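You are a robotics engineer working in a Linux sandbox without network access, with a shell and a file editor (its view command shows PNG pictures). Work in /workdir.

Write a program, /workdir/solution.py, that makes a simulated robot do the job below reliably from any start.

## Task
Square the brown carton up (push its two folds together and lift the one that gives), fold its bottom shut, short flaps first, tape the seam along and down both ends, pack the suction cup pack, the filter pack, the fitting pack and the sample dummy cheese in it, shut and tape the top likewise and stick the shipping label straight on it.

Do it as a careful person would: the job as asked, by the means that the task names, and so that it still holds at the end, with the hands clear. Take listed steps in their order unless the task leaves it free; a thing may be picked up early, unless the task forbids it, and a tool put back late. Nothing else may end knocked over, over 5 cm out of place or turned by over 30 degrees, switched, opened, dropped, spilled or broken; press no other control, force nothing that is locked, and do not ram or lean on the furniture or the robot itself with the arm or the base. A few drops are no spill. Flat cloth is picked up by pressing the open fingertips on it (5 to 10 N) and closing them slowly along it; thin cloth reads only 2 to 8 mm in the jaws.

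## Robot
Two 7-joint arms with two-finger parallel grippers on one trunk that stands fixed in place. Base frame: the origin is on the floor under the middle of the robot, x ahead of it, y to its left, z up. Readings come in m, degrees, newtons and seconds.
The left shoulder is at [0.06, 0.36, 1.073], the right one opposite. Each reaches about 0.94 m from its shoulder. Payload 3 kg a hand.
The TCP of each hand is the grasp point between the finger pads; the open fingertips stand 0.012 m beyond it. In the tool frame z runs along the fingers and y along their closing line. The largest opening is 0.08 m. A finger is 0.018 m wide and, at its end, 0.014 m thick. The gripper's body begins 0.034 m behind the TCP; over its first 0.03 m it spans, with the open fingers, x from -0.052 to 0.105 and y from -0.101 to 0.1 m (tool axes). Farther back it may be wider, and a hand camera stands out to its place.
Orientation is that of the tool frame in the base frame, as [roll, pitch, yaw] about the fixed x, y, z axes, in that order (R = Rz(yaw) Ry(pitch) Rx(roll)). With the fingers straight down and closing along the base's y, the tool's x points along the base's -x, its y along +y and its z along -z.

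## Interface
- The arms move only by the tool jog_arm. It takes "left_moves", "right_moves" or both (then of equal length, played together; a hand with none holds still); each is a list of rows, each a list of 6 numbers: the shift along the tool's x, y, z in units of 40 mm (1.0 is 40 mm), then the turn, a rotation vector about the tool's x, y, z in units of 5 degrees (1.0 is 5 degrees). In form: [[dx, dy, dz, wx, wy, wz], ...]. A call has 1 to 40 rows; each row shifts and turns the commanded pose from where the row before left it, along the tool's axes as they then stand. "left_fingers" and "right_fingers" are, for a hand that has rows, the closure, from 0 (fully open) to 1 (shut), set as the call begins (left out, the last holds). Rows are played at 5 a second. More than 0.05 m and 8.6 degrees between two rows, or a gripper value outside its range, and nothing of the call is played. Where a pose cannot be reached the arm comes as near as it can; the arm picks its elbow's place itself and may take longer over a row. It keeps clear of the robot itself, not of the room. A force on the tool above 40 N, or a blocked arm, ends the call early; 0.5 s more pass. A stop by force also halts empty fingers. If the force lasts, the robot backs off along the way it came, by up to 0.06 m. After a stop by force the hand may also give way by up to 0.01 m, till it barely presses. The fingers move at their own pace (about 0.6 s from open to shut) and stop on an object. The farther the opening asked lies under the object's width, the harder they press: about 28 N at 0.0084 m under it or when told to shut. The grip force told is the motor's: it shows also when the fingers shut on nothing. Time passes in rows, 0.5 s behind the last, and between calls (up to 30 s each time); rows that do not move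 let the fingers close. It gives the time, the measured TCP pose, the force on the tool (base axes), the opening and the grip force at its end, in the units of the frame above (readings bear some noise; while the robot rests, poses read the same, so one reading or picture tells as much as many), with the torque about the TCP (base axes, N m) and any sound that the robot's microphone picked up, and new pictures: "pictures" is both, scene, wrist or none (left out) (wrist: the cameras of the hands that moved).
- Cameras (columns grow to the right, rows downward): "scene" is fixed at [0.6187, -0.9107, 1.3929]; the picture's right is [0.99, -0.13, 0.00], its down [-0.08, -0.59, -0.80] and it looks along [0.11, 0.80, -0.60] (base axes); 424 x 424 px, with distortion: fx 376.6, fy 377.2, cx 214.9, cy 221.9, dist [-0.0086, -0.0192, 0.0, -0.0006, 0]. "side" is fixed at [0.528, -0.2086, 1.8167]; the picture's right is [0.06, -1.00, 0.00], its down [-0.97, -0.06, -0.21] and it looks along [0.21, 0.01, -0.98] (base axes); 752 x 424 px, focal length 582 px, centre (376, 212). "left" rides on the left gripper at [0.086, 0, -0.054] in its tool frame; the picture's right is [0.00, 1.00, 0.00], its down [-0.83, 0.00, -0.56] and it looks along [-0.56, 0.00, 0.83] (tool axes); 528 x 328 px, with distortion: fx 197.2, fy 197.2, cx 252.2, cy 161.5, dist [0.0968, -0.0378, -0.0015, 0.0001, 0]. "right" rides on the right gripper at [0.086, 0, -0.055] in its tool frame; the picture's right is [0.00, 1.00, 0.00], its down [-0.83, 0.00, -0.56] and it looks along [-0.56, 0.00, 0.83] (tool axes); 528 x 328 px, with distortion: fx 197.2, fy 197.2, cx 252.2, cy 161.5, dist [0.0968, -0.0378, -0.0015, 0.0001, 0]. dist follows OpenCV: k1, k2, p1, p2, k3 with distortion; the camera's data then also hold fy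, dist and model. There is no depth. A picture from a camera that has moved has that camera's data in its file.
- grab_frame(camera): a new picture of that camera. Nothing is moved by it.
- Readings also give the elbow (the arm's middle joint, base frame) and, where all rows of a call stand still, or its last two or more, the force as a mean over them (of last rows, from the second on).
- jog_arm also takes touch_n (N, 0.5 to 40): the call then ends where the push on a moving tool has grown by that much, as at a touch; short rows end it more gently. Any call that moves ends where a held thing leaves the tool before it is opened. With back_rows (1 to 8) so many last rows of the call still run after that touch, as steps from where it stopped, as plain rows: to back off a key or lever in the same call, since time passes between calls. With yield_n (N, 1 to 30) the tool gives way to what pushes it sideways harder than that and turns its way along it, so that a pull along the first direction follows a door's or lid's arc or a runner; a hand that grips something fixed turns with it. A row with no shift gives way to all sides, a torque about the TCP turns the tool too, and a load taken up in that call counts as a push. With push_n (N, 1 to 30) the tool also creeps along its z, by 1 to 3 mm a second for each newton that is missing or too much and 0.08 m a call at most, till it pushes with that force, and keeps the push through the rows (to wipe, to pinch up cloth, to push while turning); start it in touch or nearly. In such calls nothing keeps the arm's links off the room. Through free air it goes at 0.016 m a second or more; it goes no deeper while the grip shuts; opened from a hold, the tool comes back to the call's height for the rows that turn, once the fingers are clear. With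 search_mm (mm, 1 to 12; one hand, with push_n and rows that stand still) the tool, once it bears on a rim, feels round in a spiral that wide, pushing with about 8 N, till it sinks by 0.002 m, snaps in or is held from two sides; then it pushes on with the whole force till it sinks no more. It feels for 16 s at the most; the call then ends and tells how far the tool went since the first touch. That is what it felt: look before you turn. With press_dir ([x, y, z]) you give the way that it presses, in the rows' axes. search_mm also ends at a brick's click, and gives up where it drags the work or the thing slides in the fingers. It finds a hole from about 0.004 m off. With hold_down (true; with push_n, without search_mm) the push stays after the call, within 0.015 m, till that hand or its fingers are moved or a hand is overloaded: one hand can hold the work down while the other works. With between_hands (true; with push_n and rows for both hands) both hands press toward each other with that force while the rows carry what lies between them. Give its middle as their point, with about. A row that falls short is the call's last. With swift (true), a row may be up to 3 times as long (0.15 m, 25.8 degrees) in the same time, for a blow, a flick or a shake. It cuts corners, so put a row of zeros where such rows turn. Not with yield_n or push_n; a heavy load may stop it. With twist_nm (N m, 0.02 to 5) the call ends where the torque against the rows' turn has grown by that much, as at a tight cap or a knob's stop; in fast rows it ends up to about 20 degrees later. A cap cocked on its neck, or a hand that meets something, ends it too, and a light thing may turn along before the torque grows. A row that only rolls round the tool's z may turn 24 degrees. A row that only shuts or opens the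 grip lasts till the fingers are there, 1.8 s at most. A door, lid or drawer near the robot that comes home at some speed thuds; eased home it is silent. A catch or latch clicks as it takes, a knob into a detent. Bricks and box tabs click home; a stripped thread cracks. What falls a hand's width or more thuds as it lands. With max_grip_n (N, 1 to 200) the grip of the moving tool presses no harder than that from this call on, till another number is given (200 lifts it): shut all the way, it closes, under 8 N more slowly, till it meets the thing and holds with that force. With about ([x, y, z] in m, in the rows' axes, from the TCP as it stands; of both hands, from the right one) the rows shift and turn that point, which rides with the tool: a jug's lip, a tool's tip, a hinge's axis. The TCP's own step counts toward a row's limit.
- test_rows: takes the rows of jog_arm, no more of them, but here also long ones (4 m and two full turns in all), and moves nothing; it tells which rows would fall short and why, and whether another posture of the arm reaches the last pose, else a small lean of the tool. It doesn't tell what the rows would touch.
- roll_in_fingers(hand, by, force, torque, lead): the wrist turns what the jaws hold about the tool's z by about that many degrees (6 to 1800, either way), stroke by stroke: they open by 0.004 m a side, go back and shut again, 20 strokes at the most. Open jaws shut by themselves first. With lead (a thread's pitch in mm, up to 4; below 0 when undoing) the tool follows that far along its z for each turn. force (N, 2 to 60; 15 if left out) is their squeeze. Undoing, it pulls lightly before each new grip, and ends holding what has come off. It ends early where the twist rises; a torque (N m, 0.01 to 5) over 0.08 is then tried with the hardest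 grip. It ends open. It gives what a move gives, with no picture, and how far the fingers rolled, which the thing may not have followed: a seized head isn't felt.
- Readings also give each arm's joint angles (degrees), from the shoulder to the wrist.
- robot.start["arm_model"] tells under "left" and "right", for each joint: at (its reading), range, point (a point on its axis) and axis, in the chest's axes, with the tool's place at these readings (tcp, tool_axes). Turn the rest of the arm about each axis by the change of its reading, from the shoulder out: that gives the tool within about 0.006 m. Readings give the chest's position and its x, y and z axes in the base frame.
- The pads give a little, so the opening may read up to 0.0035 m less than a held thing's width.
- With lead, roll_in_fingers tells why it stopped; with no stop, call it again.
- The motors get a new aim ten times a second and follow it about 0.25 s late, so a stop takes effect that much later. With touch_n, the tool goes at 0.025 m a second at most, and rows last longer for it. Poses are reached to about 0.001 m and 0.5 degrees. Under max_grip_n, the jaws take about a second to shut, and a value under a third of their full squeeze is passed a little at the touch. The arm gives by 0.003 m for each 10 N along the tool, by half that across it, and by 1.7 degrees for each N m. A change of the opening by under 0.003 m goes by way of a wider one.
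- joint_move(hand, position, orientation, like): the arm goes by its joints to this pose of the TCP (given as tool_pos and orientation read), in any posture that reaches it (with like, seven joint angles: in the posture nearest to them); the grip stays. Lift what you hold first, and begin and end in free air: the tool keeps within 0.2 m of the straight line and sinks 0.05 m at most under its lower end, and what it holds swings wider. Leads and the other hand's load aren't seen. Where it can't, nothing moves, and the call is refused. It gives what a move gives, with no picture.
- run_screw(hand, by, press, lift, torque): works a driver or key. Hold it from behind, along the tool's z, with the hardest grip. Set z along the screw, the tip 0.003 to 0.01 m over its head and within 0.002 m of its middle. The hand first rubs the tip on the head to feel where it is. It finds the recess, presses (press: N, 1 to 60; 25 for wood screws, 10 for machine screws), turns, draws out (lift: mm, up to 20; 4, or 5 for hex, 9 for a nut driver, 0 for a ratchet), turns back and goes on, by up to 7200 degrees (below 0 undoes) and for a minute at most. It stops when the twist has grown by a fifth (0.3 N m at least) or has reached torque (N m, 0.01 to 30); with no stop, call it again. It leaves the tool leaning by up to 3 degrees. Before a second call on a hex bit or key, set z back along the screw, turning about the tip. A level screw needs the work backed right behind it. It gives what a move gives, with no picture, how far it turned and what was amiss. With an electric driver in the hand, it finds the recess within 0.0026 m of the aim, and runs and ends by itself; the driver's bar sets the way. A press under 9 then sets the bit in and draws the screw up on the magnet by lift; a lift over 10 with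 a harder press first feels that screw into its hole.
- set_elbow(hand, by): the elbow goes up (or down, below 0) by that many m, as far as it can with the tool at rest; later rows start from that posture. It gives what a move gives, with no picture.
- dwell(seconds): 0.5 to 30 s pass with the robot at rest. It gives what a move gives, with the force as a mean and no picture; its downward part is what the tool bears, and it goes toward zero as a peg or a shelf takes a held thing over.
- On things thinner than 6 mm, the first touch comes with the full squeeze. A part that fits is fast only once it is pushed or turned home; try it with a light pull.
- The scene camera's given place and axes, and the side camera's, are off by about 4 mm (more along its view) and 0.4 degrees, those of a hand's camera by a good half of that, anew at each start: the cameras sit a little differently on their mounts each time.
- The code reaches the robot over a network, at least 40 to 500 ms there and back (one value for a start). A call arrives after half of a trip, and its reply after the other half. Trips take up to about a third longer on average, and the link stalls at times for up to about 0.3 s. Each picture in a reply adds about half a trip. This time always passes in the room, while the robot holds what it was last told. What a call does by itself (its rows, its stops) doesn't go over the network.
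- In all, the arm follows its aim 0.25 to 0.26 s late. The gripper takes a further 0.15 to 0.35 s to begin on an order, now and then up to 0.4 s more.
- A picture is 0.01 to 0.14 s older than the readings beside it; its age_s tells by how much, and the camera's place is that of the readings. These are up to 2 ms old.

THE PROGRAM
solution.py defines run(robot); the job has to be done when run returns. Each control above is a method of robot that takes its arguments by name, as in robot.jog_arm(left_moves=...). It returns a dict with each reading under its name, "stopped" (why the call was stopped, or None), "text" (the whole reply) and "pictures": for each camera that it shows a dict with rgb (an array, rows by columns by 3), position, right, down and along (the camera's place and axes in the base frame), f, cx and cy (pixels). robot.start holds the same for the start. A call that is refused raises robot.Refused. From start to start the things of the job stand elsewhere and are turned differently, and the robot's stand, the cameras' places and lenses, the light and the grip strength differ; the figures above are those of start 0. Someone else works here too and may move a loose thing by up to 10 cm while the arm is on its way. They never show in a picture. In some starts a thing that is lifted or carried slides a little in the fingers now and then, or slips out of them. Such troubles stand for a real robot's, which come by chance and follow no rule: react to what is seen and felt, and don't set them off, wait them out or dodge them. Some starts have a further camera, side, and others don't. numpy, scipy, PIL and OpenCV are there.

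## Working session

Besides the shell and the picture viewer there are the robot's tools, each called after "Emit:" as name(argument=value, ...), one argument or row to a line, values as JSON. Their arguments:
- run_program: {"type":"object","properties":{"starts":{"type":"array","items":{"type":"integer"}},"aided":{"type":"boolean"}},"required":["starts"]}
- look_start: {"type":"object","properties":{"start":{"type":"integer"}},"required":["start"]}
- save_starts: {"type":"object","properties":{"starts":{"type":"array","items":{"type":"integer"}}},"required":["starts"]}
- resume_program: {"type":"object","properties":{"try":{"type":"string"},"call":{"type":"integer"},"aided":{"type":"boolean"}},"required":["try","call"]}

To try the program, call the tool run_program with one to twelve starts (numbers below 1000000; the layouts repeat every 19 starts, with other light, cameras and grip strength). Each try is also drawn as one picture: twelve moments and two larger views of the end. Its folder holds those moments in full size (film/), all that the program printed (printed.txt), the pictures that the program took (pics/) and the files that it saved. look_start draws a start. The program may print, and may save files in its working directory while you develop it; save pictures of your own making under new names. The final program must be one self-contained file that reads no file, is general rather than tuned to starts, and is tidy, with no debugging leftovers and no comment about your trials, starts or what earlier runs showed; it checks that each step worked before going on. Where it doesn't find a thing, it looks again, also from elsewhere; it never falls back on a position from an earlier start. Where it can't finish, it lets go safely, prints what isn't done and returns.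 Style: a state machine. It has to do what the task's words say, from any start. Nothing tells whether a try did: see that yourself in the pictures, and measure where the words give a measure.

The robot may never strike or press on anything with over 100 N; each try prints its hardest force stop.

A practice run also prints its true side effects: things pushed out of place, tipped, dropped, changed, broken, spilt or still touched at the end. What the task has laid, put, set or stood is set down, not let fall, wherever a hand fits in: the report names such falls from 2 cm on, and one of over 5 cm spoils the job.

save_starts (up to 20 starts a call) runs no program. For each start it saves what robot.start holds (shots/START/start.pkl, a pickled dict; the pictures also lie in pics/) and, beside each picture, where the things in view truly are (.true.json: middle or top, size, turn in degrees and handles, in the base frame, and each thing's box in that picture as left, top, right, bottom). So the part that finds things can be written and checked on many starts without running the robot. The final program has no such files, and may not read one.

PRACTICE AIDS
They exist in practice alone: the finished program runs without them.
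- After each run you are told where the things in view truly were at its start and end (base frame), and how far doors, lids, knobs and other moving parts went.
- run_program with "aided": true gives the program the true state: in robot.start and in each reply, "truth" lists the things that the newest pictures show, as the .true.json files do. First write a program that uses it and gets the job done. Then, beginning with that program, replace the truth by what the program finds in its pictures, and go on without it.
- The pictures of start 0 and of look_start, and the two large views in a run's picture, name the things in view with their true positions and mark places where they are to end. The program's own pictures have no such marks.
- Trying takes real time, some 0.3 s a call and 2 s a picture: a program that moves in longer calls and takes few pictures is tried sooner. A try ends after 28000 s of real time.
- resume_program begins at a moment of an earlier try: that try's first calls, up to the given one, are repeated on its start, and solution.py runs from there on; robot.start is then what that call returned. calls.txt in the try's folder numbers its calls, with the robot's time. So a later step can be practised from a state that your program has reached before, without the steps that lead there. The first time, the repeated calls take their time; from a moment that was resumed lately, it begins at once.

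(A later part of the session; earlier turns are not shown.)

```bash
cd /workdir && sed -n 420,800p src/p6_job.py
```

```text
        followed = np.clip((sheet.yaw - self.dragged[0]) / self.dragged[1], 0.35, 0.9) if self.dragged else 0.9
        turn = (goal.yaw - sheet.yaw) / followed
        self.dragged = (sheet.yaw, turn) if abs(turn) > 4 else None
        pose = pointing(sheet.at(0, 0, 0.013), sheet.across, 90)
        self.travel(right=pose.up(0.012))
        if not arms.go("right", pose.up(-0.008), touch_n=3, step=0.004):
            raise Setback("the flat carton is not to be felt")
        arms.press("right", 10)
        pose = arms.aim["right"]
        way = [pose.turned(rot(Z, (place.yaw - sheet.yaw) / followed), sheet.p).shifted(place.p - sheet.p)
               for place in site.slide_route(goal)]
        arms.press("right", 10, to=way, step=0.01, turn=2.5)
        arms.go("right", arms.aim["right"].up(0.05))
        site.carton = goal
        return self.lay_straight

    def square_up(self):
        """Pushes the two folds together and lifts the right one, till the carton lies open on its front wall."""
        arms, sheet = self.arms, self.site.carton
        u = sheet.along

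        def axes(lean):
            return pointing(sheet.p, u, 90 - lean).R

        left, right = Pose(sheet.at(-0.196, 0, 0.015), axes(0)), Pose(sheet.at(0.202, 0, 0.017), axes(-20))
        self.travel(left=left.up(0.025), right=right.up(0.025), lf=0.4, rf=0.4)
        self.reach_in(left=left, right=right)
        arms.press("right", 9, rows=14, toward=-u)
        left, right = arms.pose("left"), arms.pose("right")
        if abs((right.p - left.p) @ u - 0.3805) > 0.008:
            raise Setback("the fingers are not at the carton's folds")
        fold = at_height(left.p + 0.0095 * u, self.table + 0.005)
        offsets = left.R.T @ (left.p - fold), right.R.T @ (right.p - fold - 0.36 * u)

        def both(shear, lift, left_lean, right_lean, shift):
            """The carton opened by shear, standing on its lowest fold with its front wall raised by lift."""
            low = fold + (0.21 + shift) * u
            ends = low + 0.21 * (Z * sin(lift) - u * cos(lift)), low + 0.15 * (u * cos(shear - lift) + Z * sin(shear - lift))
            squeeze = 0.0015 * unit(ends[1] - ends[0])
            return [Pose(end + side * squeeze + axes(lean) @ offset, axes(lean))
                    for end, side, lean, offset in zip(ends, (1, -1), (left_lean, -right_lean), offsets)]

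        opening = [(10, 0, 0, 20), (20, 0, 0, 16), (30, 0, 0, 12), (40, 2, 3, 10), (50, 10, 10, 10), (60, 18, 16, 12),
                   (75, 28, 22, 15), (90, 35, 28, 18), (105, 38, 34, 18), (118, 40, 40, 18)]
        easing = [(105, 38, 36, 15), (95, 30, 32, 12), (86, 21, 29, 12), (78, 13, 27, 12), (72, 7, 25, 12)]
        steps = [both(*row, 0.001 * max(row[0] - 40, 0)) for row in opening] + [both(*row, 0.078) for row in easing]
        for part in (steps[:5], steps[5:]):
            arms.move(*zip(*part), step=0.008, turn=3)
            if part[0] is steps[0] and (arms.force("right") - arms.force("left")) @ u < 3:
                raise Setback("the carton has slipped from between the hands")
        left, right = steps[-1]
        arms.move(left=left.shifted(-0.012 * u), right=right.shifted(0.025 * u), step=0.004)
        self.cruise = self.table + 0.25
        self.lying = Place(at_height(fold + 0.183 * u, self.table), sheet.yaw)
        return self.stand_up

    def stand_up(self):
        """Takes the opened carton by its upper bottom flap and stands it on its top flaps."""
        arms, lying = self.arms, self.lying
        u, v = lying.along, lying.across
        grip = Pose(lying.at(0.002, -0.107, 0.138), rot(Z, -22) @ frame(v, -u))
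        self.travel(right=resting("right"), left=grip.shifted(-0.05 * v), lf=0.3)
        self.reach_in(left=grip)
        self.load = Grip("left", None, 0.003)
        arms.grip("left", 1)
        self.check_card("left")
        end = self.spot.at(-0.034, 0.068)
        way = [grip.up(0.015)]
        for f in np.linspace(0.1, 1, 10):
            tip, turn = 90 * min(f / 0.7, 1), max(f - 0.3, 0) / 0.7
            middle = grip.p + f * (end - grip.p)
            height = self.table + 0.231 * sin(tip) + 0.137 * cos(tip) + 0.015
            way.append(Pose(at_height(middle, height), rot(Z, -turn * lying.yaw) @ rot(-u, tip) @ grip.R))
        arms.go("left", way, step=0.015, turn=4)
        self.check_card("left")
        arms.go("left", way[-1].up(-0.022), touch_n=2.5, step=0.003)
        arms.grip("left", 0.5)
        self.load = None
        arms.go("left", arms.aim["left"].shifted(-0.05 * arms.aim["left"].R[:, 2]))
        self.cruise = self.table + 0.31
        self.box, self.skew = Place(self.spot.at(0.015, 0, self.RIM[False]), 0.0), -27.0
        return self.true_up

    def check_card(self, hand):
        if not 0.0015 < self.arms.width(hand) < 0.0065:
            raise Setback(f"the {hand} hand doesn't hold a flap")

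    def true_up(self):
        """Pinches both long flaps and shears the standing carton till it stays square, at its spot."""
        arms, spot = self.arms, self.spot
        self.see_box()
        box, shear = self.box, self.skew
        if abs(shear) < 3.5 and norm((box.p - spot.p)[:2]) < 0.012 and abs(box.yaw) < 4:
            self.done("square the carton up")
            return self.spread_flaps
        if self.tries["true_up"] > 7:
            raise Setback("the carton doesn't stay square")

        def pinches(place, skew, lift=0.0):
            half = self.WIDTH / 2 * heading(place.yaw + 90 + skew)
            left = pointing(place.at(-0.076, 0, 0.05 + lift) + half, place.along, 66)
            return left, pointing(place.at(0.08, 0, 0.05 + lift) - half, -place.along, 92)

        def sheared(skew, lift=0.005):
            return pinches(Place(at_height(spot.p, box.p[2]) - self.WIDTH / 2 * max(sin(skew), 0) * X, 0.0), skew, lift)

        left, right = pinches(box, shear)
        self.travel(left=arms.within_reach("left", left.up(0.045)), right=right.up(0.045), lf=0.55, rf=0.55)
        self.reach_in(left=left, right=right, force=3)
        arms.move(left=[left] * 4, right=[right] * 4, lf=1, rf=1)
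        for hand in HANDS:
            self.check_card(hand)
        beyond = 44 if shear < -9 else np.clip(-3 * shear, -12, 16) if abs(shear) > 3 else 0
        arms.move(*zip(pinches(box, shear, 0.005), *map(sheared, np.linspace(shear, beyond, 9))), step=0.01, turn=3)
        arms.wait(12)
        arms.move(*zip(*map(sheared, np.linspace(beyond, 1, 7)), sheared(1, -0.001)), step=0.01, turn=3)
        arms.move(*([pose] * 4 for pose in sheared(1, -0.001)), lf=0.65, rf=0.65)
        arms.move(*(arms.within_reach(hand, pose) for hand, pose in zip(HANDS, sheared(1, 0.05))), step=0.015)
        self.box, self.skew = Place(at_height(spot.p, box.p[2]), 0.0), 0.0
        return self.true_up

    # ------------------------------------------------------------ shutting the flaps

    def spread_flaps(self):
        """Bends both long flaps outward, out of the way of the hands."""
        arms, box = self.arms, self.box
        stages = ((20, 60), (-10, 62), (-40, 66), (-65, 72), (-90, 80), (-112, 85))
        left, right = ([on_long_flap(box, hand, -0.015, fold, 0.058, dip, -1) for fold, dip in stages] for hand in HANDS)
        self.travel(left=arms.within_reach("left", left[0].up(0.035)), right=right[0].up(0.035), lf=0.4, rf=0.4)
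        self.reach_in(left=left[0], right=right[0], force=8)
        arms.move(left, right, step=0.01)
        if min(arms.force(hand)[2] for hand in HANDS) < 2:
            raise Setback("a long flap was missed")
        self.flaps = "spread"
        arms.move(left=arms.within_reach("left", left[-1].up(0.08)), right=right[-1].up(0.08), step=0.02)
        return self.pack if self.upright else self.fold_short_flaps

    def fold_short_flaps(self):
        """Folds both short flaps in, as far beyond level as there is room for, so that they stay down."""
        arms, box = self.arms, self.box
        stages = [(-15, 0.052), (10, 0.05), (35, 0.045), (60, 0.04), (85, 0.036)]
        stages += [(103, 0.035)] if self.upright else [(105, 0.033), (118, 0.032)]
        left, right = ([on_short_flap(box, hand, *stage) for stage in stages] for hand in HANDS)
        before = left[0].shifted(-0.02 * box.along)
        self.stand_by(*HANDS)
        self.travel(left=before, lf=0.3)
        # The right elbow needs time to make way for the left wrist, so the hand comes in slowly from the side.
        self.travel(right=right[0].shifted(0.04 * Z - 0.1 * box.across), rf=0.3)
        arms.go("right", right[0].up(0.035), step=0.01)
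        self.reach_in(left=left[0], right=right[0], force=4)
        self.flaps = "folding"
        arms.move(left[:5], right[:5], step=0.007, turn=4)
        arms.move(left[5:], right[5:], step=0.005, turn=4, touch_n=10)
        arms.wait(8 if self.upright else 2)
        if min(arms.force(hand)[2] for hand in HANDS) < 1.5:
            raise Setback("a short flap was missed")
        arms.move(left[-2:2:-1], right[-2:2:-1], step=0.012)
        arms.go("right", right[0].up(0.03), step=0.012)
        self.stand_by("right")
        arms.go("left", before, step=0.012)
        return self.fold_left_flap

    def fold_left_flap(self):
        """The right hand holds both short flaps down while the left hand folds its long flap over them."""
        arms, box = self.arms, self.box
        way = long_flap_way(box, "left")
        holder = pointing(box.at(0, -0.045, -0.009), box.across, 90)
        self.travel(left=way[0].shifted(0.035 * box.across), right=holder.up(0.065), lf=0.7, rf=0)
        stopped = arms.go("right", holder, touch_n=18, step=0.005)
        if arms.pose("right").tip[2] > box.p[2] if stopped else arms.force("right")[2] < 1.5:
            raise Setback("the short flaps are not under the fingers")
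        self.fold_down("left", way)
        arms.go("right", holder.up(0.08))
        return self.fold_right_flap

    def fold_right_flap(self):
        arms, box = self.arms, self.box
        way, left = long_flap_way(box, "right"), long_flap_way(box, "left")
        beside = way[0].shifted(-0.035 * box.across)
        arms.go("right", [beside.up(0.08), beside], 0)
        self.fold_down("right", way)
        left_holds, self.flaps = self.flaps == "folding", "ajar"
        if left_holds:
            arms.go("left", [*left[-3:3:-1], left[4].up(0.06)], step=0.018)
        return self.hold_flaps

    def fold_down(self, hand, way):
        arms = self.arms
        arms.go(hand, way[:5], 0.7, step=0.012)
        arms.go(hand, way[5:], touch_n=16, step=0.005)
        if norm(arms.pose(hand).p - way[-1].p) > 0.009 or arms.force(hand)[2] < 2:
            raise Setback(f"the {hand} flap doesn't fold down")

    def hold_flaps(self):
        """The left hand holds both long flaps down at the near end, which frees the right hand."""
        arms, box = self.arms, self.box
        straddle = pointing(box.at(-0.082, 0, 0.006), box.along, 60)
        arc = ((0.022, 0.085), (0.022, 0.042), (0.014, 0.034), (0.0064, 0.024), (0.0016, 0.012), (0, 0.004))
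        way = [straddle.shifted(aside * box.across + above * Z) for aside, above in arc]
        arms.go("left", way[0], 0.3, step=0.025)
        arms.go("left", way[1:], step=0.012)
        arms.press("left", 15, rows=12, hold_down=True)
        if abs(arms.pose("left").tip[2] - box.p[2] - 0.006) > 0.005:
            raise Setback("the long flaps don't go down level")
        self.flaps = "shut"
        view = pointing(box.at(0.04, 0, 0.14), box.across, 105)
        arms.go("right", [arms.aim["right"].shifted(0.05 * Z - 0.03 * box.across), view], 0)
        if not self.locate_box(self.look("right")):
            raise Setback("the shut carton is not to be seen")
        return self.take_gun

    # ------------------------------------------------------------ taping

    def take_gun(self):
        arms = self.arms
        for _ in range(4):
            old, gun = self.site.gun, self.see_gun()
            if gun is None:
                return self.fetch_gun
            self.site.gun = gun
            if norm(gun.p - old.p) < 0.02:
                break
        self.gun_home = self.gun_home or gun
        self.gun_tilt, self.gun_length = 41.0, 0.235
        grip = on_lying_gun(gun)
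        self.travel_down("right", grip, 0.3)
        self.reach_in(right=grip)
        self.load = Grip("right", grip, 0.023)
        arms.grip("right", 1)
        self.check_grip()
        self.undone.setdefault("put the tape gun back")
        arms.go("right", grip.up(0.11), step=0.012)
        arms.true_up("right")
        self.load = self.load._replace(pose=on_lying_gun(self.gun_home, 28))
        self.check_grip()
        return self.return_gun if self.flaps == "taped" else self.aim_gun

    def roller(self, a, h, lean):
        """The right hand's pose with the gun's roller over the seam, a from its middle and h above the rim."""
        return on_gun(self.box.at(a, 0, h), -self.box.along, lean, self.gun_tilt, self.gun_length)

    def roller_offset(self):
        """The roller's place in the tool's axes."""
        model = self.roller(0, 0, 0)
        return model.R.T @ (self.box.p - model.p)

    def roller_place(self):
        """Where the roller is by the hand's readings: how far along the seam and how far above the rim."""
        hand = self.arms.pose("right")
        offset = hand.p + hand.R @ self.roller_offset() - self.box.p
        return offset @ self.box.along, offset[2]

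    def gun_beside(self, a):
        """Two poses of the upright gun to the right of the carton: just above the table and just above the rim."""
        return [self.roller(a, h, 12).shifted(-0.15 * self.box.across) for h in (self.table + 0.06 - self.box.p[2], 0.04)]

    def swing_gun(self, start, goal):
        """Poses that turn the gun from start to goal while its head goes straight and so stays near the table."""
        offset, way = self.roller_offset(), []
        for f in np.linspace(0.125, 1, 8):
            R = self.arms.between("right", start, goal, f).R
            head = (1 - f) * (start.p + start.R @ offset) + f * (goal.p + goal.R @ offset)
            way.append(self.arms.within_reach("right", Pose(head - R @ offset, R)))
        return way

    def roller_touch(self, a, h, lean, force):
        """Goes toward this place of the roller till it touches, and tells where that is."""
        if not self.arms.go("right", self.roller(a, h, lean), touch_n=force, step=0.003):
            raise Setback("the tape gun's roller has missed the carton")
        return self.roller_place()

    def aim_gun(self):
        """Brings the roller in line with the seam, as the left hand's camera sees it, and against the far end."""
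        arms, box, roller = self.arms, self.box, self.roller
        low, high = self.gun_beside(0.07)
        way = [*self.swing_gun(arms.aim["right"], low), high, roller(0.1, 0.04, 12), roller(0.135, 0.03, 12)]
        arms.go("right", way, step=0.03, turn=7)
        for _ in range(4):
            aside = find_roller(self.look("left"), box.at(0.135, 0, 0.03), box.across)
            if aside is None or abs(aside) < 0.0025:
                break
            self.gun_tilt += np.degrees(aside / 0.209)
            arms.go("right", [roller(0.135, 0.03, 12)] * 2, turn=3)
        self.check_grip()
        if aside is None or abs(aside) > 0.005:
            raise Setback("the tape gun's roller is not to be seen over the seam")
        depth = self.TAPE_LEG[self.upright]
        arms.go("right", [roller(0.135, -0.01, 10), roller(0.133, -depth, 4), roller(0.133, -depth, 4)], step=0.015)
        arms.heard.clear()
        self.box = Place(box.at(self.roller_touch(0.102, -depth, 4, 2)[0] - 0.1205), box.yaw)
        self.roller_height = 0.012
        return self.tape_far_half

    def roll_on_end(self, end, height, first_push, turn=0):
        """Rolls up or down the far (1) or near (-1) end to this height, and gives the roller's place there."""
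        arms, box, start = self.arms, self.box, self.arms.aim["right"]
        a, h = self.roller_place()
        roller, inward, shift = box.at(a, 0, h), -end * box.along, np.zeros(3)
        # Under load the gun turns in the jaws, so the hand presses in the way that leaves the roller where it is.
        way = np.cross(box.across, roller - start.p)
        for rolled in (0, 0, 0, 0, 0.25, 0.5, 0.75, 1):
            push = -arms.force("right") @ inward
            if rolled or push < first_push:
                step = np.clip(0.0015 * (self.ROLLER_PUSH - push), -0.008, 0.0035)
                shift += step * (way / (way @ inward) if 1.5 < push < 9 else inward)
                pose = start.turned(rot(box.across, -turn * rolled), roller).shifted(shift).up(rolled * (height - h))
                arms.go("right", [pose] * 4, step=0.005, turn=2)
                self.check_gun()
        return box.at(a, 0, height)

    def roll(self, stations):
        """Rolls along the seam through these (place, lean), keeping the roller's push steady."""
        for a, lean in stations:
            self.arms.go("right", [self.roller(a, self.roller_height, lean)] * 4, step=0.008, turn=3)
            push = self.arms.force("right")[2] + self.GUN_WEIGHT
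            self.roller_height += np.clip((push - 7.5) / 3500, -0.002, 0.002)
            self.check_gun()

    def check_gun(self):
        if not self.holds("right"):
            raise Setback("the tape gun has slipped out")

    def tape_runs(self):
        """Whether tape has been heard to unroll since it was last heard to snap."""
        return [sound for sound in self.arms.heard if sound in ("rip", "snap")][-1:] == ["rip"]

    def tape_far_half(self):
        """Draws the tape up the far end, round the edge and along the seam as far as the left hand allows."""
        arms = self.arms
        self.roll_on_end(1, -0.007, 5.3)
        arms.go("right", [self.roller(0.133, -0.007, 12)] * 2, step=0.008, turn=3)
        arms.true_up("right")
        way = [(0.122, 0.004), (0.118, 0.015), (0.108, 0.02), (0.099, 0.02)]
        arms.go("right", [self.roller(a, h, 12) for a, h in way], step=0.005)
        self.gun_length += (self.roller_touch(0.099, 0.002, 12, 3)[1] - 0.0135) / cos(12)
        self.roll([(0.106, 12), (0.085, 12), (0.06, 12), (0.038, 12)])
        return self.shift_hold

    def shift_hold(self):
        """The left hand makes way for the gun and holds its flap from the side."""
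        arms, box = self.arms, self.box
        beside = pointing(box.at(0, 0.058, 0.004), -box.across, 55)
        arms.true_up("left")
        lifted = arms.aim["left"].up(0.04)
        arms.go("left", [lifted, lifted.shifted(0.02 * Z + 0.12 * box.across - 0.03 * box.along),
                         beside.shifted(0.05 * (Z + box.across))])
        arms.true_up("left")
        arms.go("left", beside.up(0.008), step=0.02)
        arms.press("left", 15, hold_down=True)
        return self.tape_near_half

    def tape_near_half(self):
        self.roll([(0.015, 18), (-0.015, 27), (-0.045, 37), (-0.07, 45), (-0.09, 52), (-0.103, 55)])
        return self.cut_tape

    def cut_tape(self):
        """Takes the tape round the near edge and down the near end, and tips the gun till its blade cuts."""
        arms, box, roller = self.arms, self.box, self.roller
        arc = [roller(-0.109 - 0.017 * sin(k), self.roller_height - 0.01 + 0.017 * cos(k), 55) for k in (20, 55, 90)]
        if arms.go("right", arc + [roller(-0.127, -0.011, 55)], touch_n=12, step=0.005):
            self.roller_height += 0.004
            raise Setback("the tape gun has caught on the carton's edge")
        self.roller_touch(-0.1, -0.011, 55, 2)
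        pivot = self.roll_on_end(-1, -self.TAPE_LEG[self.upright], 2.5, 6)
        for turn in (6, 6, 4, 3, 3, 3):
            if self.tape_runs():
                tipped = arms.aim["right"].turned(rot(box.across, turn), pivot)
                arms.press("right", self.ROLLER_PUSH, toward=box.along, to=[tipped] * 3, step=0.006, turn=2)
        arms.go("right", arms.aim["right"].shifted(-0.04 * box.along), step=0.01)
        arms.true_up("right")
        if self.tape_runs():
            arms.go("right", [roller(-0.145, 0.03, 50), roller(-0.112, 0.025, 55)], step=0.012)
            raise Setback("the tape was not heard to snap")
        self.flaps = "taped"
        arms.true_up("left")
        lifted = arms.aim["left"].shifted(0.06 * Z + 0.03 * box.across)
        arms.move(left=[lifted, lifted.shifted(0.06 * Z + 0.12 * box.across)],
                  right=[roller(-0.155, 0.0, 36), roller(-0.14, 0.06, 26)], step=0.025, turn=6)
        return self.return_gun

    def return_gun(self):
```

```bash
cd /workdir && sed -n 800,1105p src/p6_job.py
```

```text
    def return_gun(self):
        """Lays the tape gun down where it was found, and looks whether it lies there."""
        arms, home = self.arms, self.gun_home
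        arms.true_up("right")
        if self.holds("right"):
            rest, here, way = self.load.pose, arms.aim["right"], []
            if here.p[1] > self.box.p[1] - 0.12:
                low, high = self.gun_beside(0.0)
                here, way = low, [arms.within_reach("right", here.at_height(max(here.p[2], high.p[2]))), high, low]
            arms.go("right", way + self.swing_gun(here, rest.up(0.09)), step=0.03, turn=7)
            arms.go("right", rest.up(-0.006), touch_n=10, step=0.005)
            if arms.pose("right").p[2] - rest.p[2] > 0.02:
                raise Setback("the tape gun doesn't come down on the table")
            arms.grip("right", 0.3)
            arms.go("right", arms.aim["right"].up(0.1), step=0.025)
        self.load, self.site.gun = None, home
        gun = self.see_gun()
        if gun is None:
            return self.fetch_gun
        self.site.gun = gun
        astray = norm(gun.at(0.1) - home.at(0.1)) > 0.035 or abs(gun.yaw - home.yaw) > 20
        if not astray:
            self.done("put the tape gun back")
        if self.flaps == "shut" or self.flaps == "taped" and astray and self.tries["take_gun"] < 8:
            return self.take_gun
        return self.check_tape if self.flaps == "taped" else self.see_again

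    def fetch_gun(self):
        """Looks for a tape gun that has fallen, and takes one step toward having it lie ready."""
        if self.tries["fetch_gun"] > 14:
            raise Setback("the tape gun doesn't come to lie ready")
        if self.flaps == "shut":
            self.open_and_rise("left")
            self.flaps = "ajar"
        self.see_box()
        pose, box, site = self.see_fallen_gun(), self.box, copy(self.site)
        gun = Place(at_height(pose.p + pose.R @ GunModel.HANDLE, self.table), azimuth(pose.R[:, 0]))
        face, drawn_in = round(pose.R[2, 2]), box.p[0] < self.spot.p[0] - 0.03
        self.site.gun, site.gun = gun, None
        if face > 0 and self.lies_ready(gun, spare=0.012):
            if drawn_in:
                return self.shift_box(self.spot.p)
            return self.take_gun if self.flaps == "taped" else self.fold_right_flap
        solids = site.loose() + [Solid(box, (0.11, 0.08), box.p[2] + 0.03)]
        goal = self.on_table(max(0.72, site.edge + 0.16), box.p[1] - 0.36)
        turn = face and norm(gun.at(0.09) - goal) < 0.17 and site.gun_turn(gun, face, goal, solids)
        if turn:
            return self.turn_gun(gun, *turn)
        push = site.gun_push(pose, gun, face, goal, solids)
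        if push:
            return self.push_gun(*push, 10 if face else 6)
        if drawn_in:
            raise Setback("the right hand can't get at the fallen tape gun")
        return self.shift_box(self.spot.at(-0.06))

    def shift_box(self, spot):
        """Slides the carton between both hands, away from a gun behind it or back again."""
        half, goal = self.squeeze(45), Place(at_height(spot, self.box.p[2]), 0.0)
        way = [(self.box, half), (goal, half), (goal, 0.1)]
        self.arms.move(*([on_wall(place, hand, span, 45) for place, span in way] for hand in HANDS), step=0.008)
        self.box = goal
        self.stand_by(*HANDS)
        return self.fetch_gun

    def push_gun(self, grip, way, force):
        """Presses on the gun's head and draws it along the way."""
        arms = self.arms
        self.travel(right=way[-1].up(0.09), rf=grip.closure)
        arms.go("right", [arms.within_reach("right", pose.up(0.09)) for pose in way[::-1]], step=0.02)
        if not arms.go("right", grip.pose.up(-0.025), touch_n=3, step=0.005):
            raise Setback("the tape gun's head is not to be felt")
        arms.press("right", force)
        way = [pose.at_height(arms.aim["right"].p[2]) for pose in way[1:]]
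        arms.press("right", force, to=way, step=0.001 * force)
        arms.go("right", arms.within_reach("right", arms.aim["right"].up(0.09)), step=0.02)
        return self.fetch_gun

    def turn_gun(self, gun, grip, goal, end):
        """Lets the gun hang from a light pinch, turns it and lays it down over its head, with its hub up."""
        arms = self.arms
        self.travel(right=arms.within_reach("right", grip.pose.up(0.09)), rf=grip.closure)
        self.reach_in(right=grip.pose)
        self.load = grip._replace(pose=None)
        arms.go("right", [grip.pose] * 7, 1, max_grip_n=14)
        way = [Pose(gun.at(0.08, 0, 0.33), frame(-Z, grip.pose.R[:, 0])), Pose(goal.at(0.11, 0, 0.33), end.R)]
        arms.go("right", [arms.within_reach("right", pose) for pose in way], step=0.02, turn=6)
        if not arms.go("right", arms.aim["right"].up(-0.08), touch_n=2, step=0.004):
            raise Setback("the tape gun doesn't hang from the fingers")
        arc = [arms.aim["right"].shifted(-0.28 * (sin(k) * goal.along + (1 - cos(k)) * Z)) for k in (10, 20, 30)]
        arms.press("right", 2, to=arc, step=0.008)
        arms.go("right", [arc[-1].shifted(-0.06 * (goal.along + Z)), end.up(0.03)], step=0.012)
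        arms.go("right", end.up(-0.004), touch_n=6, step=0.004)
        arms.grip("right", grip.closure, max_grip_n=200)
        self.load = None
        arms.go("right", arms.aim["right"].up(0.1), step=0.025)
        return self.fetch_gun

    def check_tape(self):
        """Looks at the seam from above and at both ends."""
        arms = self.arms
        contrasts = list(tape_contrast(self.see_box(), self.box, [(a, 0.002) for a in np.linspace(-0.095, 0.095, 11)]))
        for end in (-1, 1):
            view = pointing(self.box.at(0.095 * end, 0, 0.04), -end * self.box.along, 90)
            arms.go("right", [arms.within_reach("right", view.up(0.04)), view])
            contrasts += list(tape_contrast(self.look("right"), self.box, [(0.108 * end, -h) for h in (0.009, 0.028)]))
            arms.go("right", arms.within_reach("right", view.up(0.06)))
        if min(contrasts) < 0.2:
            self.flaps = "ajar"
            raise Setback("tape is missing from the seam or from an end")
        self.done("shut and tape its top" if self.upright else "shut and tape its bottom")
        return self.take_label if self.upright else self.turn_over

    def squeeze(self, dip):
        """Brings both hands against the carton's long walls, and gives half the span at which they hold it."""
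        arms, box = self.arms, self.box
        self.travel(**{hand: on_wall(box, hand, 0.097, dip) for hand in HANDS}, lf=0, rf=0)
        if not arms.move(*(on_wall(box, hand, 0.07, dip) for hand in HANDS), touch_n=5, step=0.004):
            raise Setback("the carton is not between the hands")
        spans = [SIDE[hand] * (arms.pose(hand).p - on_wall(box, hand, 0, dip).p) @ box.across for hand in HANDS]
        if abs(np.mean(spans) - 0.079) > 0.005:
            raise Setback("the hands are not on the carton's walls")
        return np.mean(spans) - 0.0025

    def turn_over(self):
        """Lifts the carton between both hands, turns it end over end and sets it on its taped bottom."""
        arms, box = self.arms, self.box

        def both(half, dip, roll=0.0, lift=0.0, homeward=0.0):
            place = Place(box.p + homeward * at_height(self.spot.p - box.p, 0), (1 - homeward) * box.yaw)
            return [on_wall(place, hand, half, dip, roll).up(lift) for hand in HANDS]

        half, drop = self.squeeze(40), self.RIM[False] - self.RIM[True] - 0.004
        way = [both(half, 40)] * 2 + [both(half, 40 - 40 * f, 0, 0.1 * f) for f in np.linspace(0.1, 1, 10)]
        way += [both(half, 0, roll, 0.1, roll / 180) for roll in range(15, 181, 15)]
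        way += [both(half, -32 * f, 180, 0.1 - (0.085 + drop) * f, 1) for f in np.linspace(0.1, 1, 10)]
        arms.move(*zip(*way), step=0.02, turn=6)
        if (arms.force("left") - arms.force("right")) @ box.across < 2.5:
            raise Setback("the carton has slipped from between the hands")
        arms.move(*both(half, -32, 180, -drop - 0.012, 1), touch_n=2, step=0.003)
        self.flaps, self.skew, self.upright = "up", 0.0, True
        arms.move(*([arms.aim[hand].shifted(SIDE[hand] * d * Y) for d in (0.02, 0.04)] for hand in HANDS))
        self.cruise = self.table + 0.24
        self.box = Place(self.spot.at(0, 0, self.RIM[True]), 0.0)
        self.stand_by(*HANDS)
        return self.see_again

    # ------------------------------------------------------------ packing

    def berth(self, item):
        """Where an item is to stand in the carton: on the floor, else on the pile that it fills best or the lowest."""
        floor, options = self.table + self.FLOOR, []
        for end in (1, -1):
            place = Place(self.box.at(end * 0.037), self.box.yaw + 90 * (1 - end))
            rim = footprint(place, *item.spans) + item.aside * place.along
            under = [solid for solid in self.packed if solid.place.outside(rim, solid.half).min() < -0.002]
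            base, cost = max(under, key=lambda solid: solid.top, default=None), 0
            if base:
                spare = self.box.p[2] - 0.0155 - base.top - item.size[2]
                cost = (spare if spare > 0 else 1 - spare) + 0.5 * (base.place.outside(place.p, base.half) > 0)
            options.append((cost, Place(at_height(place.p, base.top if base else floor), place.yaw)))
        return min(options, key=lambda option: option[0])[1]

    def pack(self):
        """Brings the next item within the right hand's reach or, once it is, sets it into the carton."""
        arms, site, box = self.arms, self.site, self.box
        if not site.items:
            return self.fold_short_flaps
        if self.tries["pack"] > 30:
            raise Setback("packing makes no headway")
        item, solids = next(iter(site.items)), site.open_box(box)
        grip = site.packing_grip(item, box)
        if grip is None:
            move = site.carry(item, box, solids, solids, True) or site.slide(item, solids, solids)
            if move is None:
                site.items[item] = self.see_item(item)
                raise Setback(f"no hand can get at the {item.name}")
            self.shift_item(item, *move, solids)
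            return self.pack
        grip = self.hover(item, grip)
        if grip is None:
            return self.pack
        self.pick(grip)
        berth = self.berth(item)
        pose = pointing(berth.at(0, 0, item.size[2] - item.depth), berth.along, 90)
        self.travel(right=pose.at_height(box.p[2] + 0.125))
        self.check_grip()
        arms.go("right", pose.at_height(box.p[2] + 0.085))
        stacked = berth.p[2] > self.table + 0.02
        arms.go("right", pose.up(-0.003), touch_n=16 if stacked else 24, step=0.005)
        if arms.pose("right").p[2] - pose.p[2] > (0.012 if stacked else 0.032):
            raise Setback(f"the {item.name} doesn't go down into the carton")
        arms.grip("right", 1 - (grip.width + 0.012) / OPENING)
        self.load = None
        arms.go("right", pose.at_height(box.p[2] + 0.1), step=0.025)
        return self.check_packed

    def check_packed(self):
        """Looks whether the item whose turn it is lies in the carton, and notes the room that it takes there."""
        item = next(iter(self.site.items))
        berth = self.berth(item)
        shot = self.see_box(berth.along)
        floor = at_height(self.box.p, self.table + self.FLOOR)
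        place = item.find([shot], at_height(floor, berth.p[2]), (0.085, 0.06)) or item.find([shot], floor, (0.085, 0.06))
        if place or item.glimpsed(shot, level_grid(floor + 0.04 * Z, (0.095, 0.065), 0.003)):
            place = place or berth
            self.packed.append(Solid(place, item.half, place.p[2] + item.size[2]))
            del self.site.items[item]
            self.done("pack the " + item.name)
        return self.pack

    # ------------------------------------------------------------ the label

    def take_label(self):
        arms, site = self.arms, self.site
        hand, moved = site.label_plan(self.box, 0.018 if self.tries["take_label"] == 1 else 0.004)
        if norm(moved.p - self.box.p) > 0.01:
            self.push_aside(moved)
            return self.take_label
        old = site.label
        self.stand_by(OTHER[hand], beside=old.p[1])
        site.label = self.see_label([self.look_from(hand, old.p[0] - 0.06, old.p[1], self.table + 0.22)])
        if norm(site.label.p - old.p) > 0.02 and self.tries["take_label"] < 8:
            return self.take_label
        grip, way = site.label_grip(hand), site.label.along
        self.travel(**{hand: grip.shifted(-0.035 * way), hand[0] + "f": 0.5})
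        self.reach_in(**{hand: grip}, force=4)
        # The jaws tilt the stiff label, so they rise before they shut, lest they lever it against the feeder.
        arms.grip(hand, 0.875)
        arms.go(hand, grip.shifted(0.014 * Z + 0.003 * way), step=0.005)
        arms.grip(hand, 1)
        arms.go(hand, grip.shifted(0.07 * Z - 0.04 * way), step=0.006)
        self.labeller = hand
        return self.lay_label

    def push_aside(self, goal):
        self.stand_by("left", beside=goal.p[1])
        self.travel(right=on_wall(self.box, "right", 0.095, 45), rf=0)
        self.arms.go("right", on_wall(goal, "right", 0.075, 45), step=0.008)
        self.arms.go("right", on_wall(goal, "right", 0.1, 45))
        self.box = goal
        self.see_box()

    def lay_label(self):
        """One hand lays the label's free end on the carton, and the other one's camera sees that it is straight."""
        arms, box, hand = self.arms, self.box, self.labeller
        presser, label = OTHER[hand], label_place(box)
        view, goal = on_label(label, presser, 0.07, 0.065), label.at(0.031)
        lay = Pose(label.at(-0.052, 0, 0.036), frame(box.along - Z, SIDE[hand] * box.across))
        self.stand_by(presser, beside=box.p[1])
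        self.travel(**{hand: lay.up(0.03)})
        arms.go(hand, lay, step=0.008)
        self.travel(**{presser: arms.within_reach(presser, view), presser[0] + "f": 0})
        for _ in range(3):
            end = LABEL_END.find([self.look(presser)], goal, (0.009, 0.04))
            if end is None:
                shot = self.look_from(presser, *self.site.label.at(-0.08)[:2], self.table + 0.24)
                if LABEL.find([shot], self.site.label.p, (0.03, 0.03)):
                    raise Setback("the label has stayed on its feeder")
                self.travel(**{presser: arms.within_reach(presser, view)})
            if end is None or abs(end.yaw - box.yaw) < 3.5 and norm(end.p - goal) < 0.007:
                break
            better = lay.turned(rot(Z, box.yaw - end.yaw), end.p).shifted(goal - end.p)
            arms.go(hand, [lay.up(0.025), better.up(0.025), better], step=0.008, turn=4)
            lay = better
        return self.pin_label

    def pin_label(self):
        """The free hand presses the label's end on, and the other one lets go."""
        arms, box, hand, label = self.arms, self.box, self.labeller, label_place(self.box)
        presser, lay = OTHER[hand], arms.aim[hand]
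        arms.go(presser, on_label(label, presser, 0.042, 0.025), self.DAB_CLOSURE[presser], step=0.015)
        if not arms.go(presser, on_label(label, presser, 0.042, -0.01), touch_n=6, step=0.004):
            raise Setback("the carton's top is not to be felt")
        arms.press(presser, 8, rows=5, hold_down=True)
        arms.grip(hand, 0.85)
        arms.go(hand, lay.shifted(-0.04 * box.along), step=0.005)
        arms.go(hand, lay.shifted(-0.05 * box.along + 0.03 * Z + 0.25 * SIDE[hand] * box.across))
        self.stand_by(hand, beside=box.p[1])
        arms.true_up(presser)
        arms.go(presser, arms.aim[presser].up(0.04), step=0.015)
        return self.press_label

    def press_label(self):
        """Looks where the label has come to lie and presses it on along its length."""
        arms, hand = self.arms, OTHER[self.labeller]
        label = STUCK_LABEL.find([self.see_box()], self.box.p, (0.08, 0.06)) or label_place(self.box)
        self.stand_by(self.labeller, beside=self.box.p[1])
        self.travel(**{hand: on_label(label, hand, 0.042, 0.035), hand[0] + "f": self.DAB_CLOSURE[hand]})
        for a in (0.042, 0, -0.04):
            arms.go(hand, on_label(label, hand, a, 0.014), step=0.015)
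            if not arms.go(hand, on_label(label, hand, a, -0.012), touch_n=8, step=0.003):
                raise Setback("the label is not to be felt")
            arms.go(hand, arms.aim[hand].up(0.025), step=0.012)
        return self.check_label

    def check_label(self):
        label = STUCK_LABEL.find([self.see_box()], self.box.p, (0.08, 0.06))
        self.stand_by(*HANDS, beside=self.box.p[1])
        if not label or abs(label.yaw - self.box.yaw) > 6:
            raise Setback("the label is not to be seen straight on the carton")
        self.done("stick the label on")
        return None


def run(robot):
    Job(robot).run()
```

```bash
cd /workdir && cat src/p1_arms.py
```

```text
"""Squares up a flat carton, shuts and tapes its bottom, packs it, shuts and tapes its top and labels it.

The job is a state machine (class Job). Lengths are in metres, angles in degrees, forces in newtons,
and all places are in the base frame.
"""
import re
from collections import Counter
from copy import copy
from functools import partial
from itertools import product
from typing import NamedTuple

import cv2
import numpy as np
from scipy.optimize import least_squares
from scipy.spatial.transform import Rotation

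X, Y, Z = np.eye(3)
HANDS = ("left", "right")
SIDE = {"left": 1, "right": -1}
OTHER = {"left": "right", "right": "left"}
OPENING = 0.08
TIP = 0.012
LIFT = 0.06


class Setback(Exception):
    """A step did not work out."""


# ---------------------------------------------------------------- geometry

def sin(angle):
    return np.sin(np.radians(angle))


def cos(angle):
    return np.cos(np.radians(angle))


def norm(v):
    return float(np.linalg.norm(v))


def unit(v):
    return np.asarray(v, float) / norm(v)


def rot(axis, angle):
    return Rotation.from_rotvec(unit(axis) * np.radians(angle)).as_matrix()


def heading(angle):
    return np.array([cos(angle), sin(angle), 0.0])


def azimuth(v):
    return np.degrees(np.arctan2(v[..., 1], v[..., 0]))


def wrap(angle, period=360.0):
    return (angle + period / 2) % period - period / 2


def at_height(p, z):
    return np.array([p[0], p[1], z], float)


def frame(z, x_hint):
    """Tool axes with the fingers along z and the camera's side (x) as near to x_hint as can be."""
    z = unit(z)
    x = unit(x_hint - z * (x_hint @ z))
    return np.column_stack([x, np.cross(z, x), z])


class Pose(NamedTuple):
    """A TCP's place and its tool axes (as columns), or a stack of them."""
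    p: np.ndarray
    R: np.ndarray

    def shifted(self, d):
        return Pose(self.p + d, self.R)

    def up(self, h):
        return self.shifted(h * Z)

    def at_height(self, z):
        return Pose(at_height(self.p, z), self.R)

    def turned(self, R, about):
        return Pose(about + R @ (self.p - about), R @ self.R)

    @property
    def tip(self):
        return self.p + TIP * self.R[:, 2]


def stack(poses):
    return Pose(np.array([pose.p for pose in poses]), np.array([pose.R for pose in poses]))


def pointing(tip, way, dip):
    """Fingertips at tip, pointing along the level direction way and dipped, the camera behind or below."""
    z = way * cos(dip) - Z * sin(dip)
    return Pose(tip - TIP * z, frame(z, -way * sin(dip) - Z * cos(dip)))


# ---------------------------------------------------------------- arms

class Arms:
    """Moves the two arms along lists of poses and keeps their newest readings."""

    STRETCH, WRIST_OFFSET, HAND_LENGTH = 0.712, 0.088, 0.21
    ROLL_RANGE = (-209.0, 119.0)

    def __init__(self, robot):
        self.robot = robot
        self.reply = robot.start
        self.heard = []
        chest = np.array(robot.start["chest position"])
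        self.shoulder = {h: chest + np.array([0.06, 0.36 * SIDE[h], 0.0]) for h in HANDS}
        self.aim = {h: self.pose(h) for h in HANDS}

    def pose(self, hand):
        R = Rotation.from_euler("xyz", self.reply[hand + "_orientation"], degrees=True).as_matrix()
        return Pose(np.array(self.reply[hand + "_tool_pos"], float), R)

    def force(self, hand):
        return np.array(self.reply[hand + "_contact_force"], float)

    def width(self, hand):
        return self.reply[hand + "_grip_width"]

    def joints(self, hand):
        return np.array(self.reply[hand + "_joint angles"], float)

    def slack(self, hand, pose):
        """How much farther the arm could stretch in this pose."""
        z = pose.R[..., 2]
        d = pose.p - self.HAND_LENGTH * z - self.shoulder[hand]
        along = np.sum(d * z, axis=-1)
        return self.STRETCH - np.hypot(np.sqrt(np.sum(d * d, axis=-1) - along ** 2) - self.WRIST_OFFSET, along)

    def within_reach(self, hand, pose):
        """The pose, drawn in toward the shoulder if the arm would fall short of it."""
        while self.slack(hand, pose) < 0.006:
            pose = pose.shifted(0.003 * unit(self.shoulder[hand] + 0.2 * pose.R[:, 2] - pose.p))
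        return pose

    def _roll(self, hand, pose):
        """About the angle that the arm's last joint takes."""
        x, z = pose.R[..., 0], pose.R[..., 2]
        spin = azimuth(x + z * x[..., 2:] / (1 - z[..., 2:]))
        middle = np.mean(self.ROLL_RANGE)
        return middle + wrap(SIDE[hand] * (spin - 180 - azimuth(pose.p - self.shoulder[hand])) - middle)

    def roll_margin(self, hand, pose):
        roll = self._roll(hand, pose)
        return np.minimum(roll - self.ROLL_RANGE[0], self.ROLL_RANGE[1] - roll)

    @staticmethod
    def _lean(pose):
        """The rotation vector that takes fingers from straight down to this pose's direction."""
        axis = np.cross(-Z, pose.R[:, 2])
        return unit(axis) * np.arctan2(norm(axis), -pose.R[2, 2]) if norm(axis) > 1e-9 else np.zeros(3)

    def between(self, hand, a, b, f):
        """A pose part of the way from a to b, turning the way round that the wrist allows."""
        p = a.p + (b.p - a.p) * f
        turn = Rotation.from_matrix(a.R.T @ b.R)
        if turn.magnitude() < 0.6:
            return Pose(p, a.R @ Rotation.from_rotvec(turn.as_rotvec() * f).as_matrix())
        roll = (1 - f) * self._roll(hand, a) + f * self._roll(hand, b)
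        spin = SIDE[hand] * roll + 180 + azimuth(p - self.shoulder[hand])
        lean = Rotation.from_rotvec((1 - f) * self._lean(a) + f * self._lean(b)).as_matrix()
        return Pose(p, lean @ frame(-Z, heading(spin)))

    def _rows_needed(self, hand, a, b, step, turn):
        axes = [self.between(hand, a, b, f).R for f in np.linspace(0, 1, 9)]
        angle = 8 * max(np.degrees(Rotation.from_matrix(r.T @ s).magnitude()) for r, s in zip(axes, axes[1:]))
        return max(1, int(np.ceil(max(norm(b.p - a.p) / step, angle / turn) - 0.02)))

    @staticmethod
    def _rows(start, poses):
        rows = []
        for a, b in zip([start] + poses, poses):
            turn = np.degrees(Rotation.from_matrix(a.R.T @ b.R).as_rotvec())
            rows.append([float(v) for v in (*(a.R.T @ (b.p - a.p) / 0.04), *(turn / 5))])
        return rows

    def _take(self, reply):
        self.reply = reply
        for line in reply["text"].splitlines():
            if line.startswith("heard:"):
                self.heard += [sound.strip() for sound in line[6:].split(",")]

    def move(self, left=None, right=None, step=0.035, turn=7.5, lf=None, rf=None, spare=3, **options):
        """Moves through the given poses, both hands in step. True if a touch that was asked for ended it."""
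        ways = {h: [w] if isinstance(w, Pose) else list(w) for h, w in zip(HANDS, (left, right)) if w is not None}
        paths = {h: [self.aim[h]] for h in ways}
        for i in range(max(len(w) for w in ways.values())):
            legs = {h: (paths[h][-1], w[min(i, len(w) - 1)]) for h, w in ways.items()}
            count = max(self._rows_needed(h, *leg, step, turn) for h, leg in legs.items())
            for h, leg in legs.items():
                paths[h] += [self.between(h, *leg, j / count) for j in range(1, count + 1)]
        for hand, closure in zip(HANDS, (lf, rf)):
            if closure is not None:
                options[hand + "_fingers"] = float(closure)
        for first in range(1, len(next(iter(paths.values()))), 40):
            part = {h: path[first:first + 40] for h, path in paths.items()}
            rows = {h + "_moves": self._rows(self.aim[h], poses) for h, poses in part.items()}
            self._take(self.robot.jog_arm(**rows, **options))
            stopped, short = self.reply["stopped"], "out of reach" in self.reply["text"]
            for h, poses in part.items():
                adrift = stopped or short or "push_n" in options or norm(self.force(h)) < 2
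                self.aim[h] = self.pose(h) if adrift else poses[-1]
            if stopped and "touch_n" in options and "as was asked" in stopped:
                return True
            if stopped:
                raise Setback(stopped)
            if short:
                rest = {h: path[first + self._nearly_reached(spare):] for h, path in paths.items()}
                return all(rest.values()) and self.move(**rest, step=step, turn=turn, spare=spare - 1, **options)
        return False

    def _nearly_reached(self, spare):
        """The number of the row that fell short, if it did so by so little that the move can go on."""
        misses = re.findall(r"row (\d+):.*?short by ([\d.]+) m and ([\d.]+) deg", self.reply["text"])
        if not spare or not misses or any(float(shift) > 0.008 or float(turn) > 4 for _, shift, turn in misses):
            raise Setback("a pose was out of reach")
        return max(int(row) for row, _, _ in misses)

    def go(self, hand, way, closure=None, **options):
        return self.move(**{hand: way, hand[0] + "f": closure}, **options)

    def true_up(self, *hands):
        """Lets the next move start from the measured pose, which takes out what the arm was off by."""
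        for hand in hands:
            self.aim[hand] = self.pose(hand)

    def grip(self, hand, closure, **options):
        self.go(hand, [self.aim[hand]] * 4, closure, **options)
        return self.width(hand)

    def press(self, hand, force, rows=8, toward=-Z, to=None, **options):
        """Presses with this force, standing still or moving on to the given poses."""
        way = [float(v) for v in self.aim[hand].R.T @ toward]
        self.go(hand, to or [self.aim[hand]] * rows, push_n=force, press_dir=way, **options)

    def wound(self, hand):
        q = self.joints(hand)
        return q[1] < 0 or abs(q[0]) > 55 or abs(q[2]) > 40 or abs(q[4]) > 100

    def swing_to(self, hand, pose):
        """Goes to a pose by the joints, into the posture with the elbow up and nothing wound."""
        first = -SIDE[hand] * azimuth(pose.p - self.shoulder[hand])
        like = [float(first), 25.0, 0.0, 95.0, 0.0, 55.0, float(self._roll(hand, pose))]
        orientation = Rotation.from_matrix(pose.R).as_euler("xyz", degrees=True)
        self._take(self.robot.joint_move(hand=hand, position=[float(v) for v in pose.p],
                                         orientation=[float(v) for v in orientation], like=like))
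        self.aim[hand] = self.pose(hand)
        if self.reply["stopped"]:
            raise Setback(self.reply["stopped"])

    def wait(self, seconds):
        self._take(self.robot.dwell(seconds=seconds))
```

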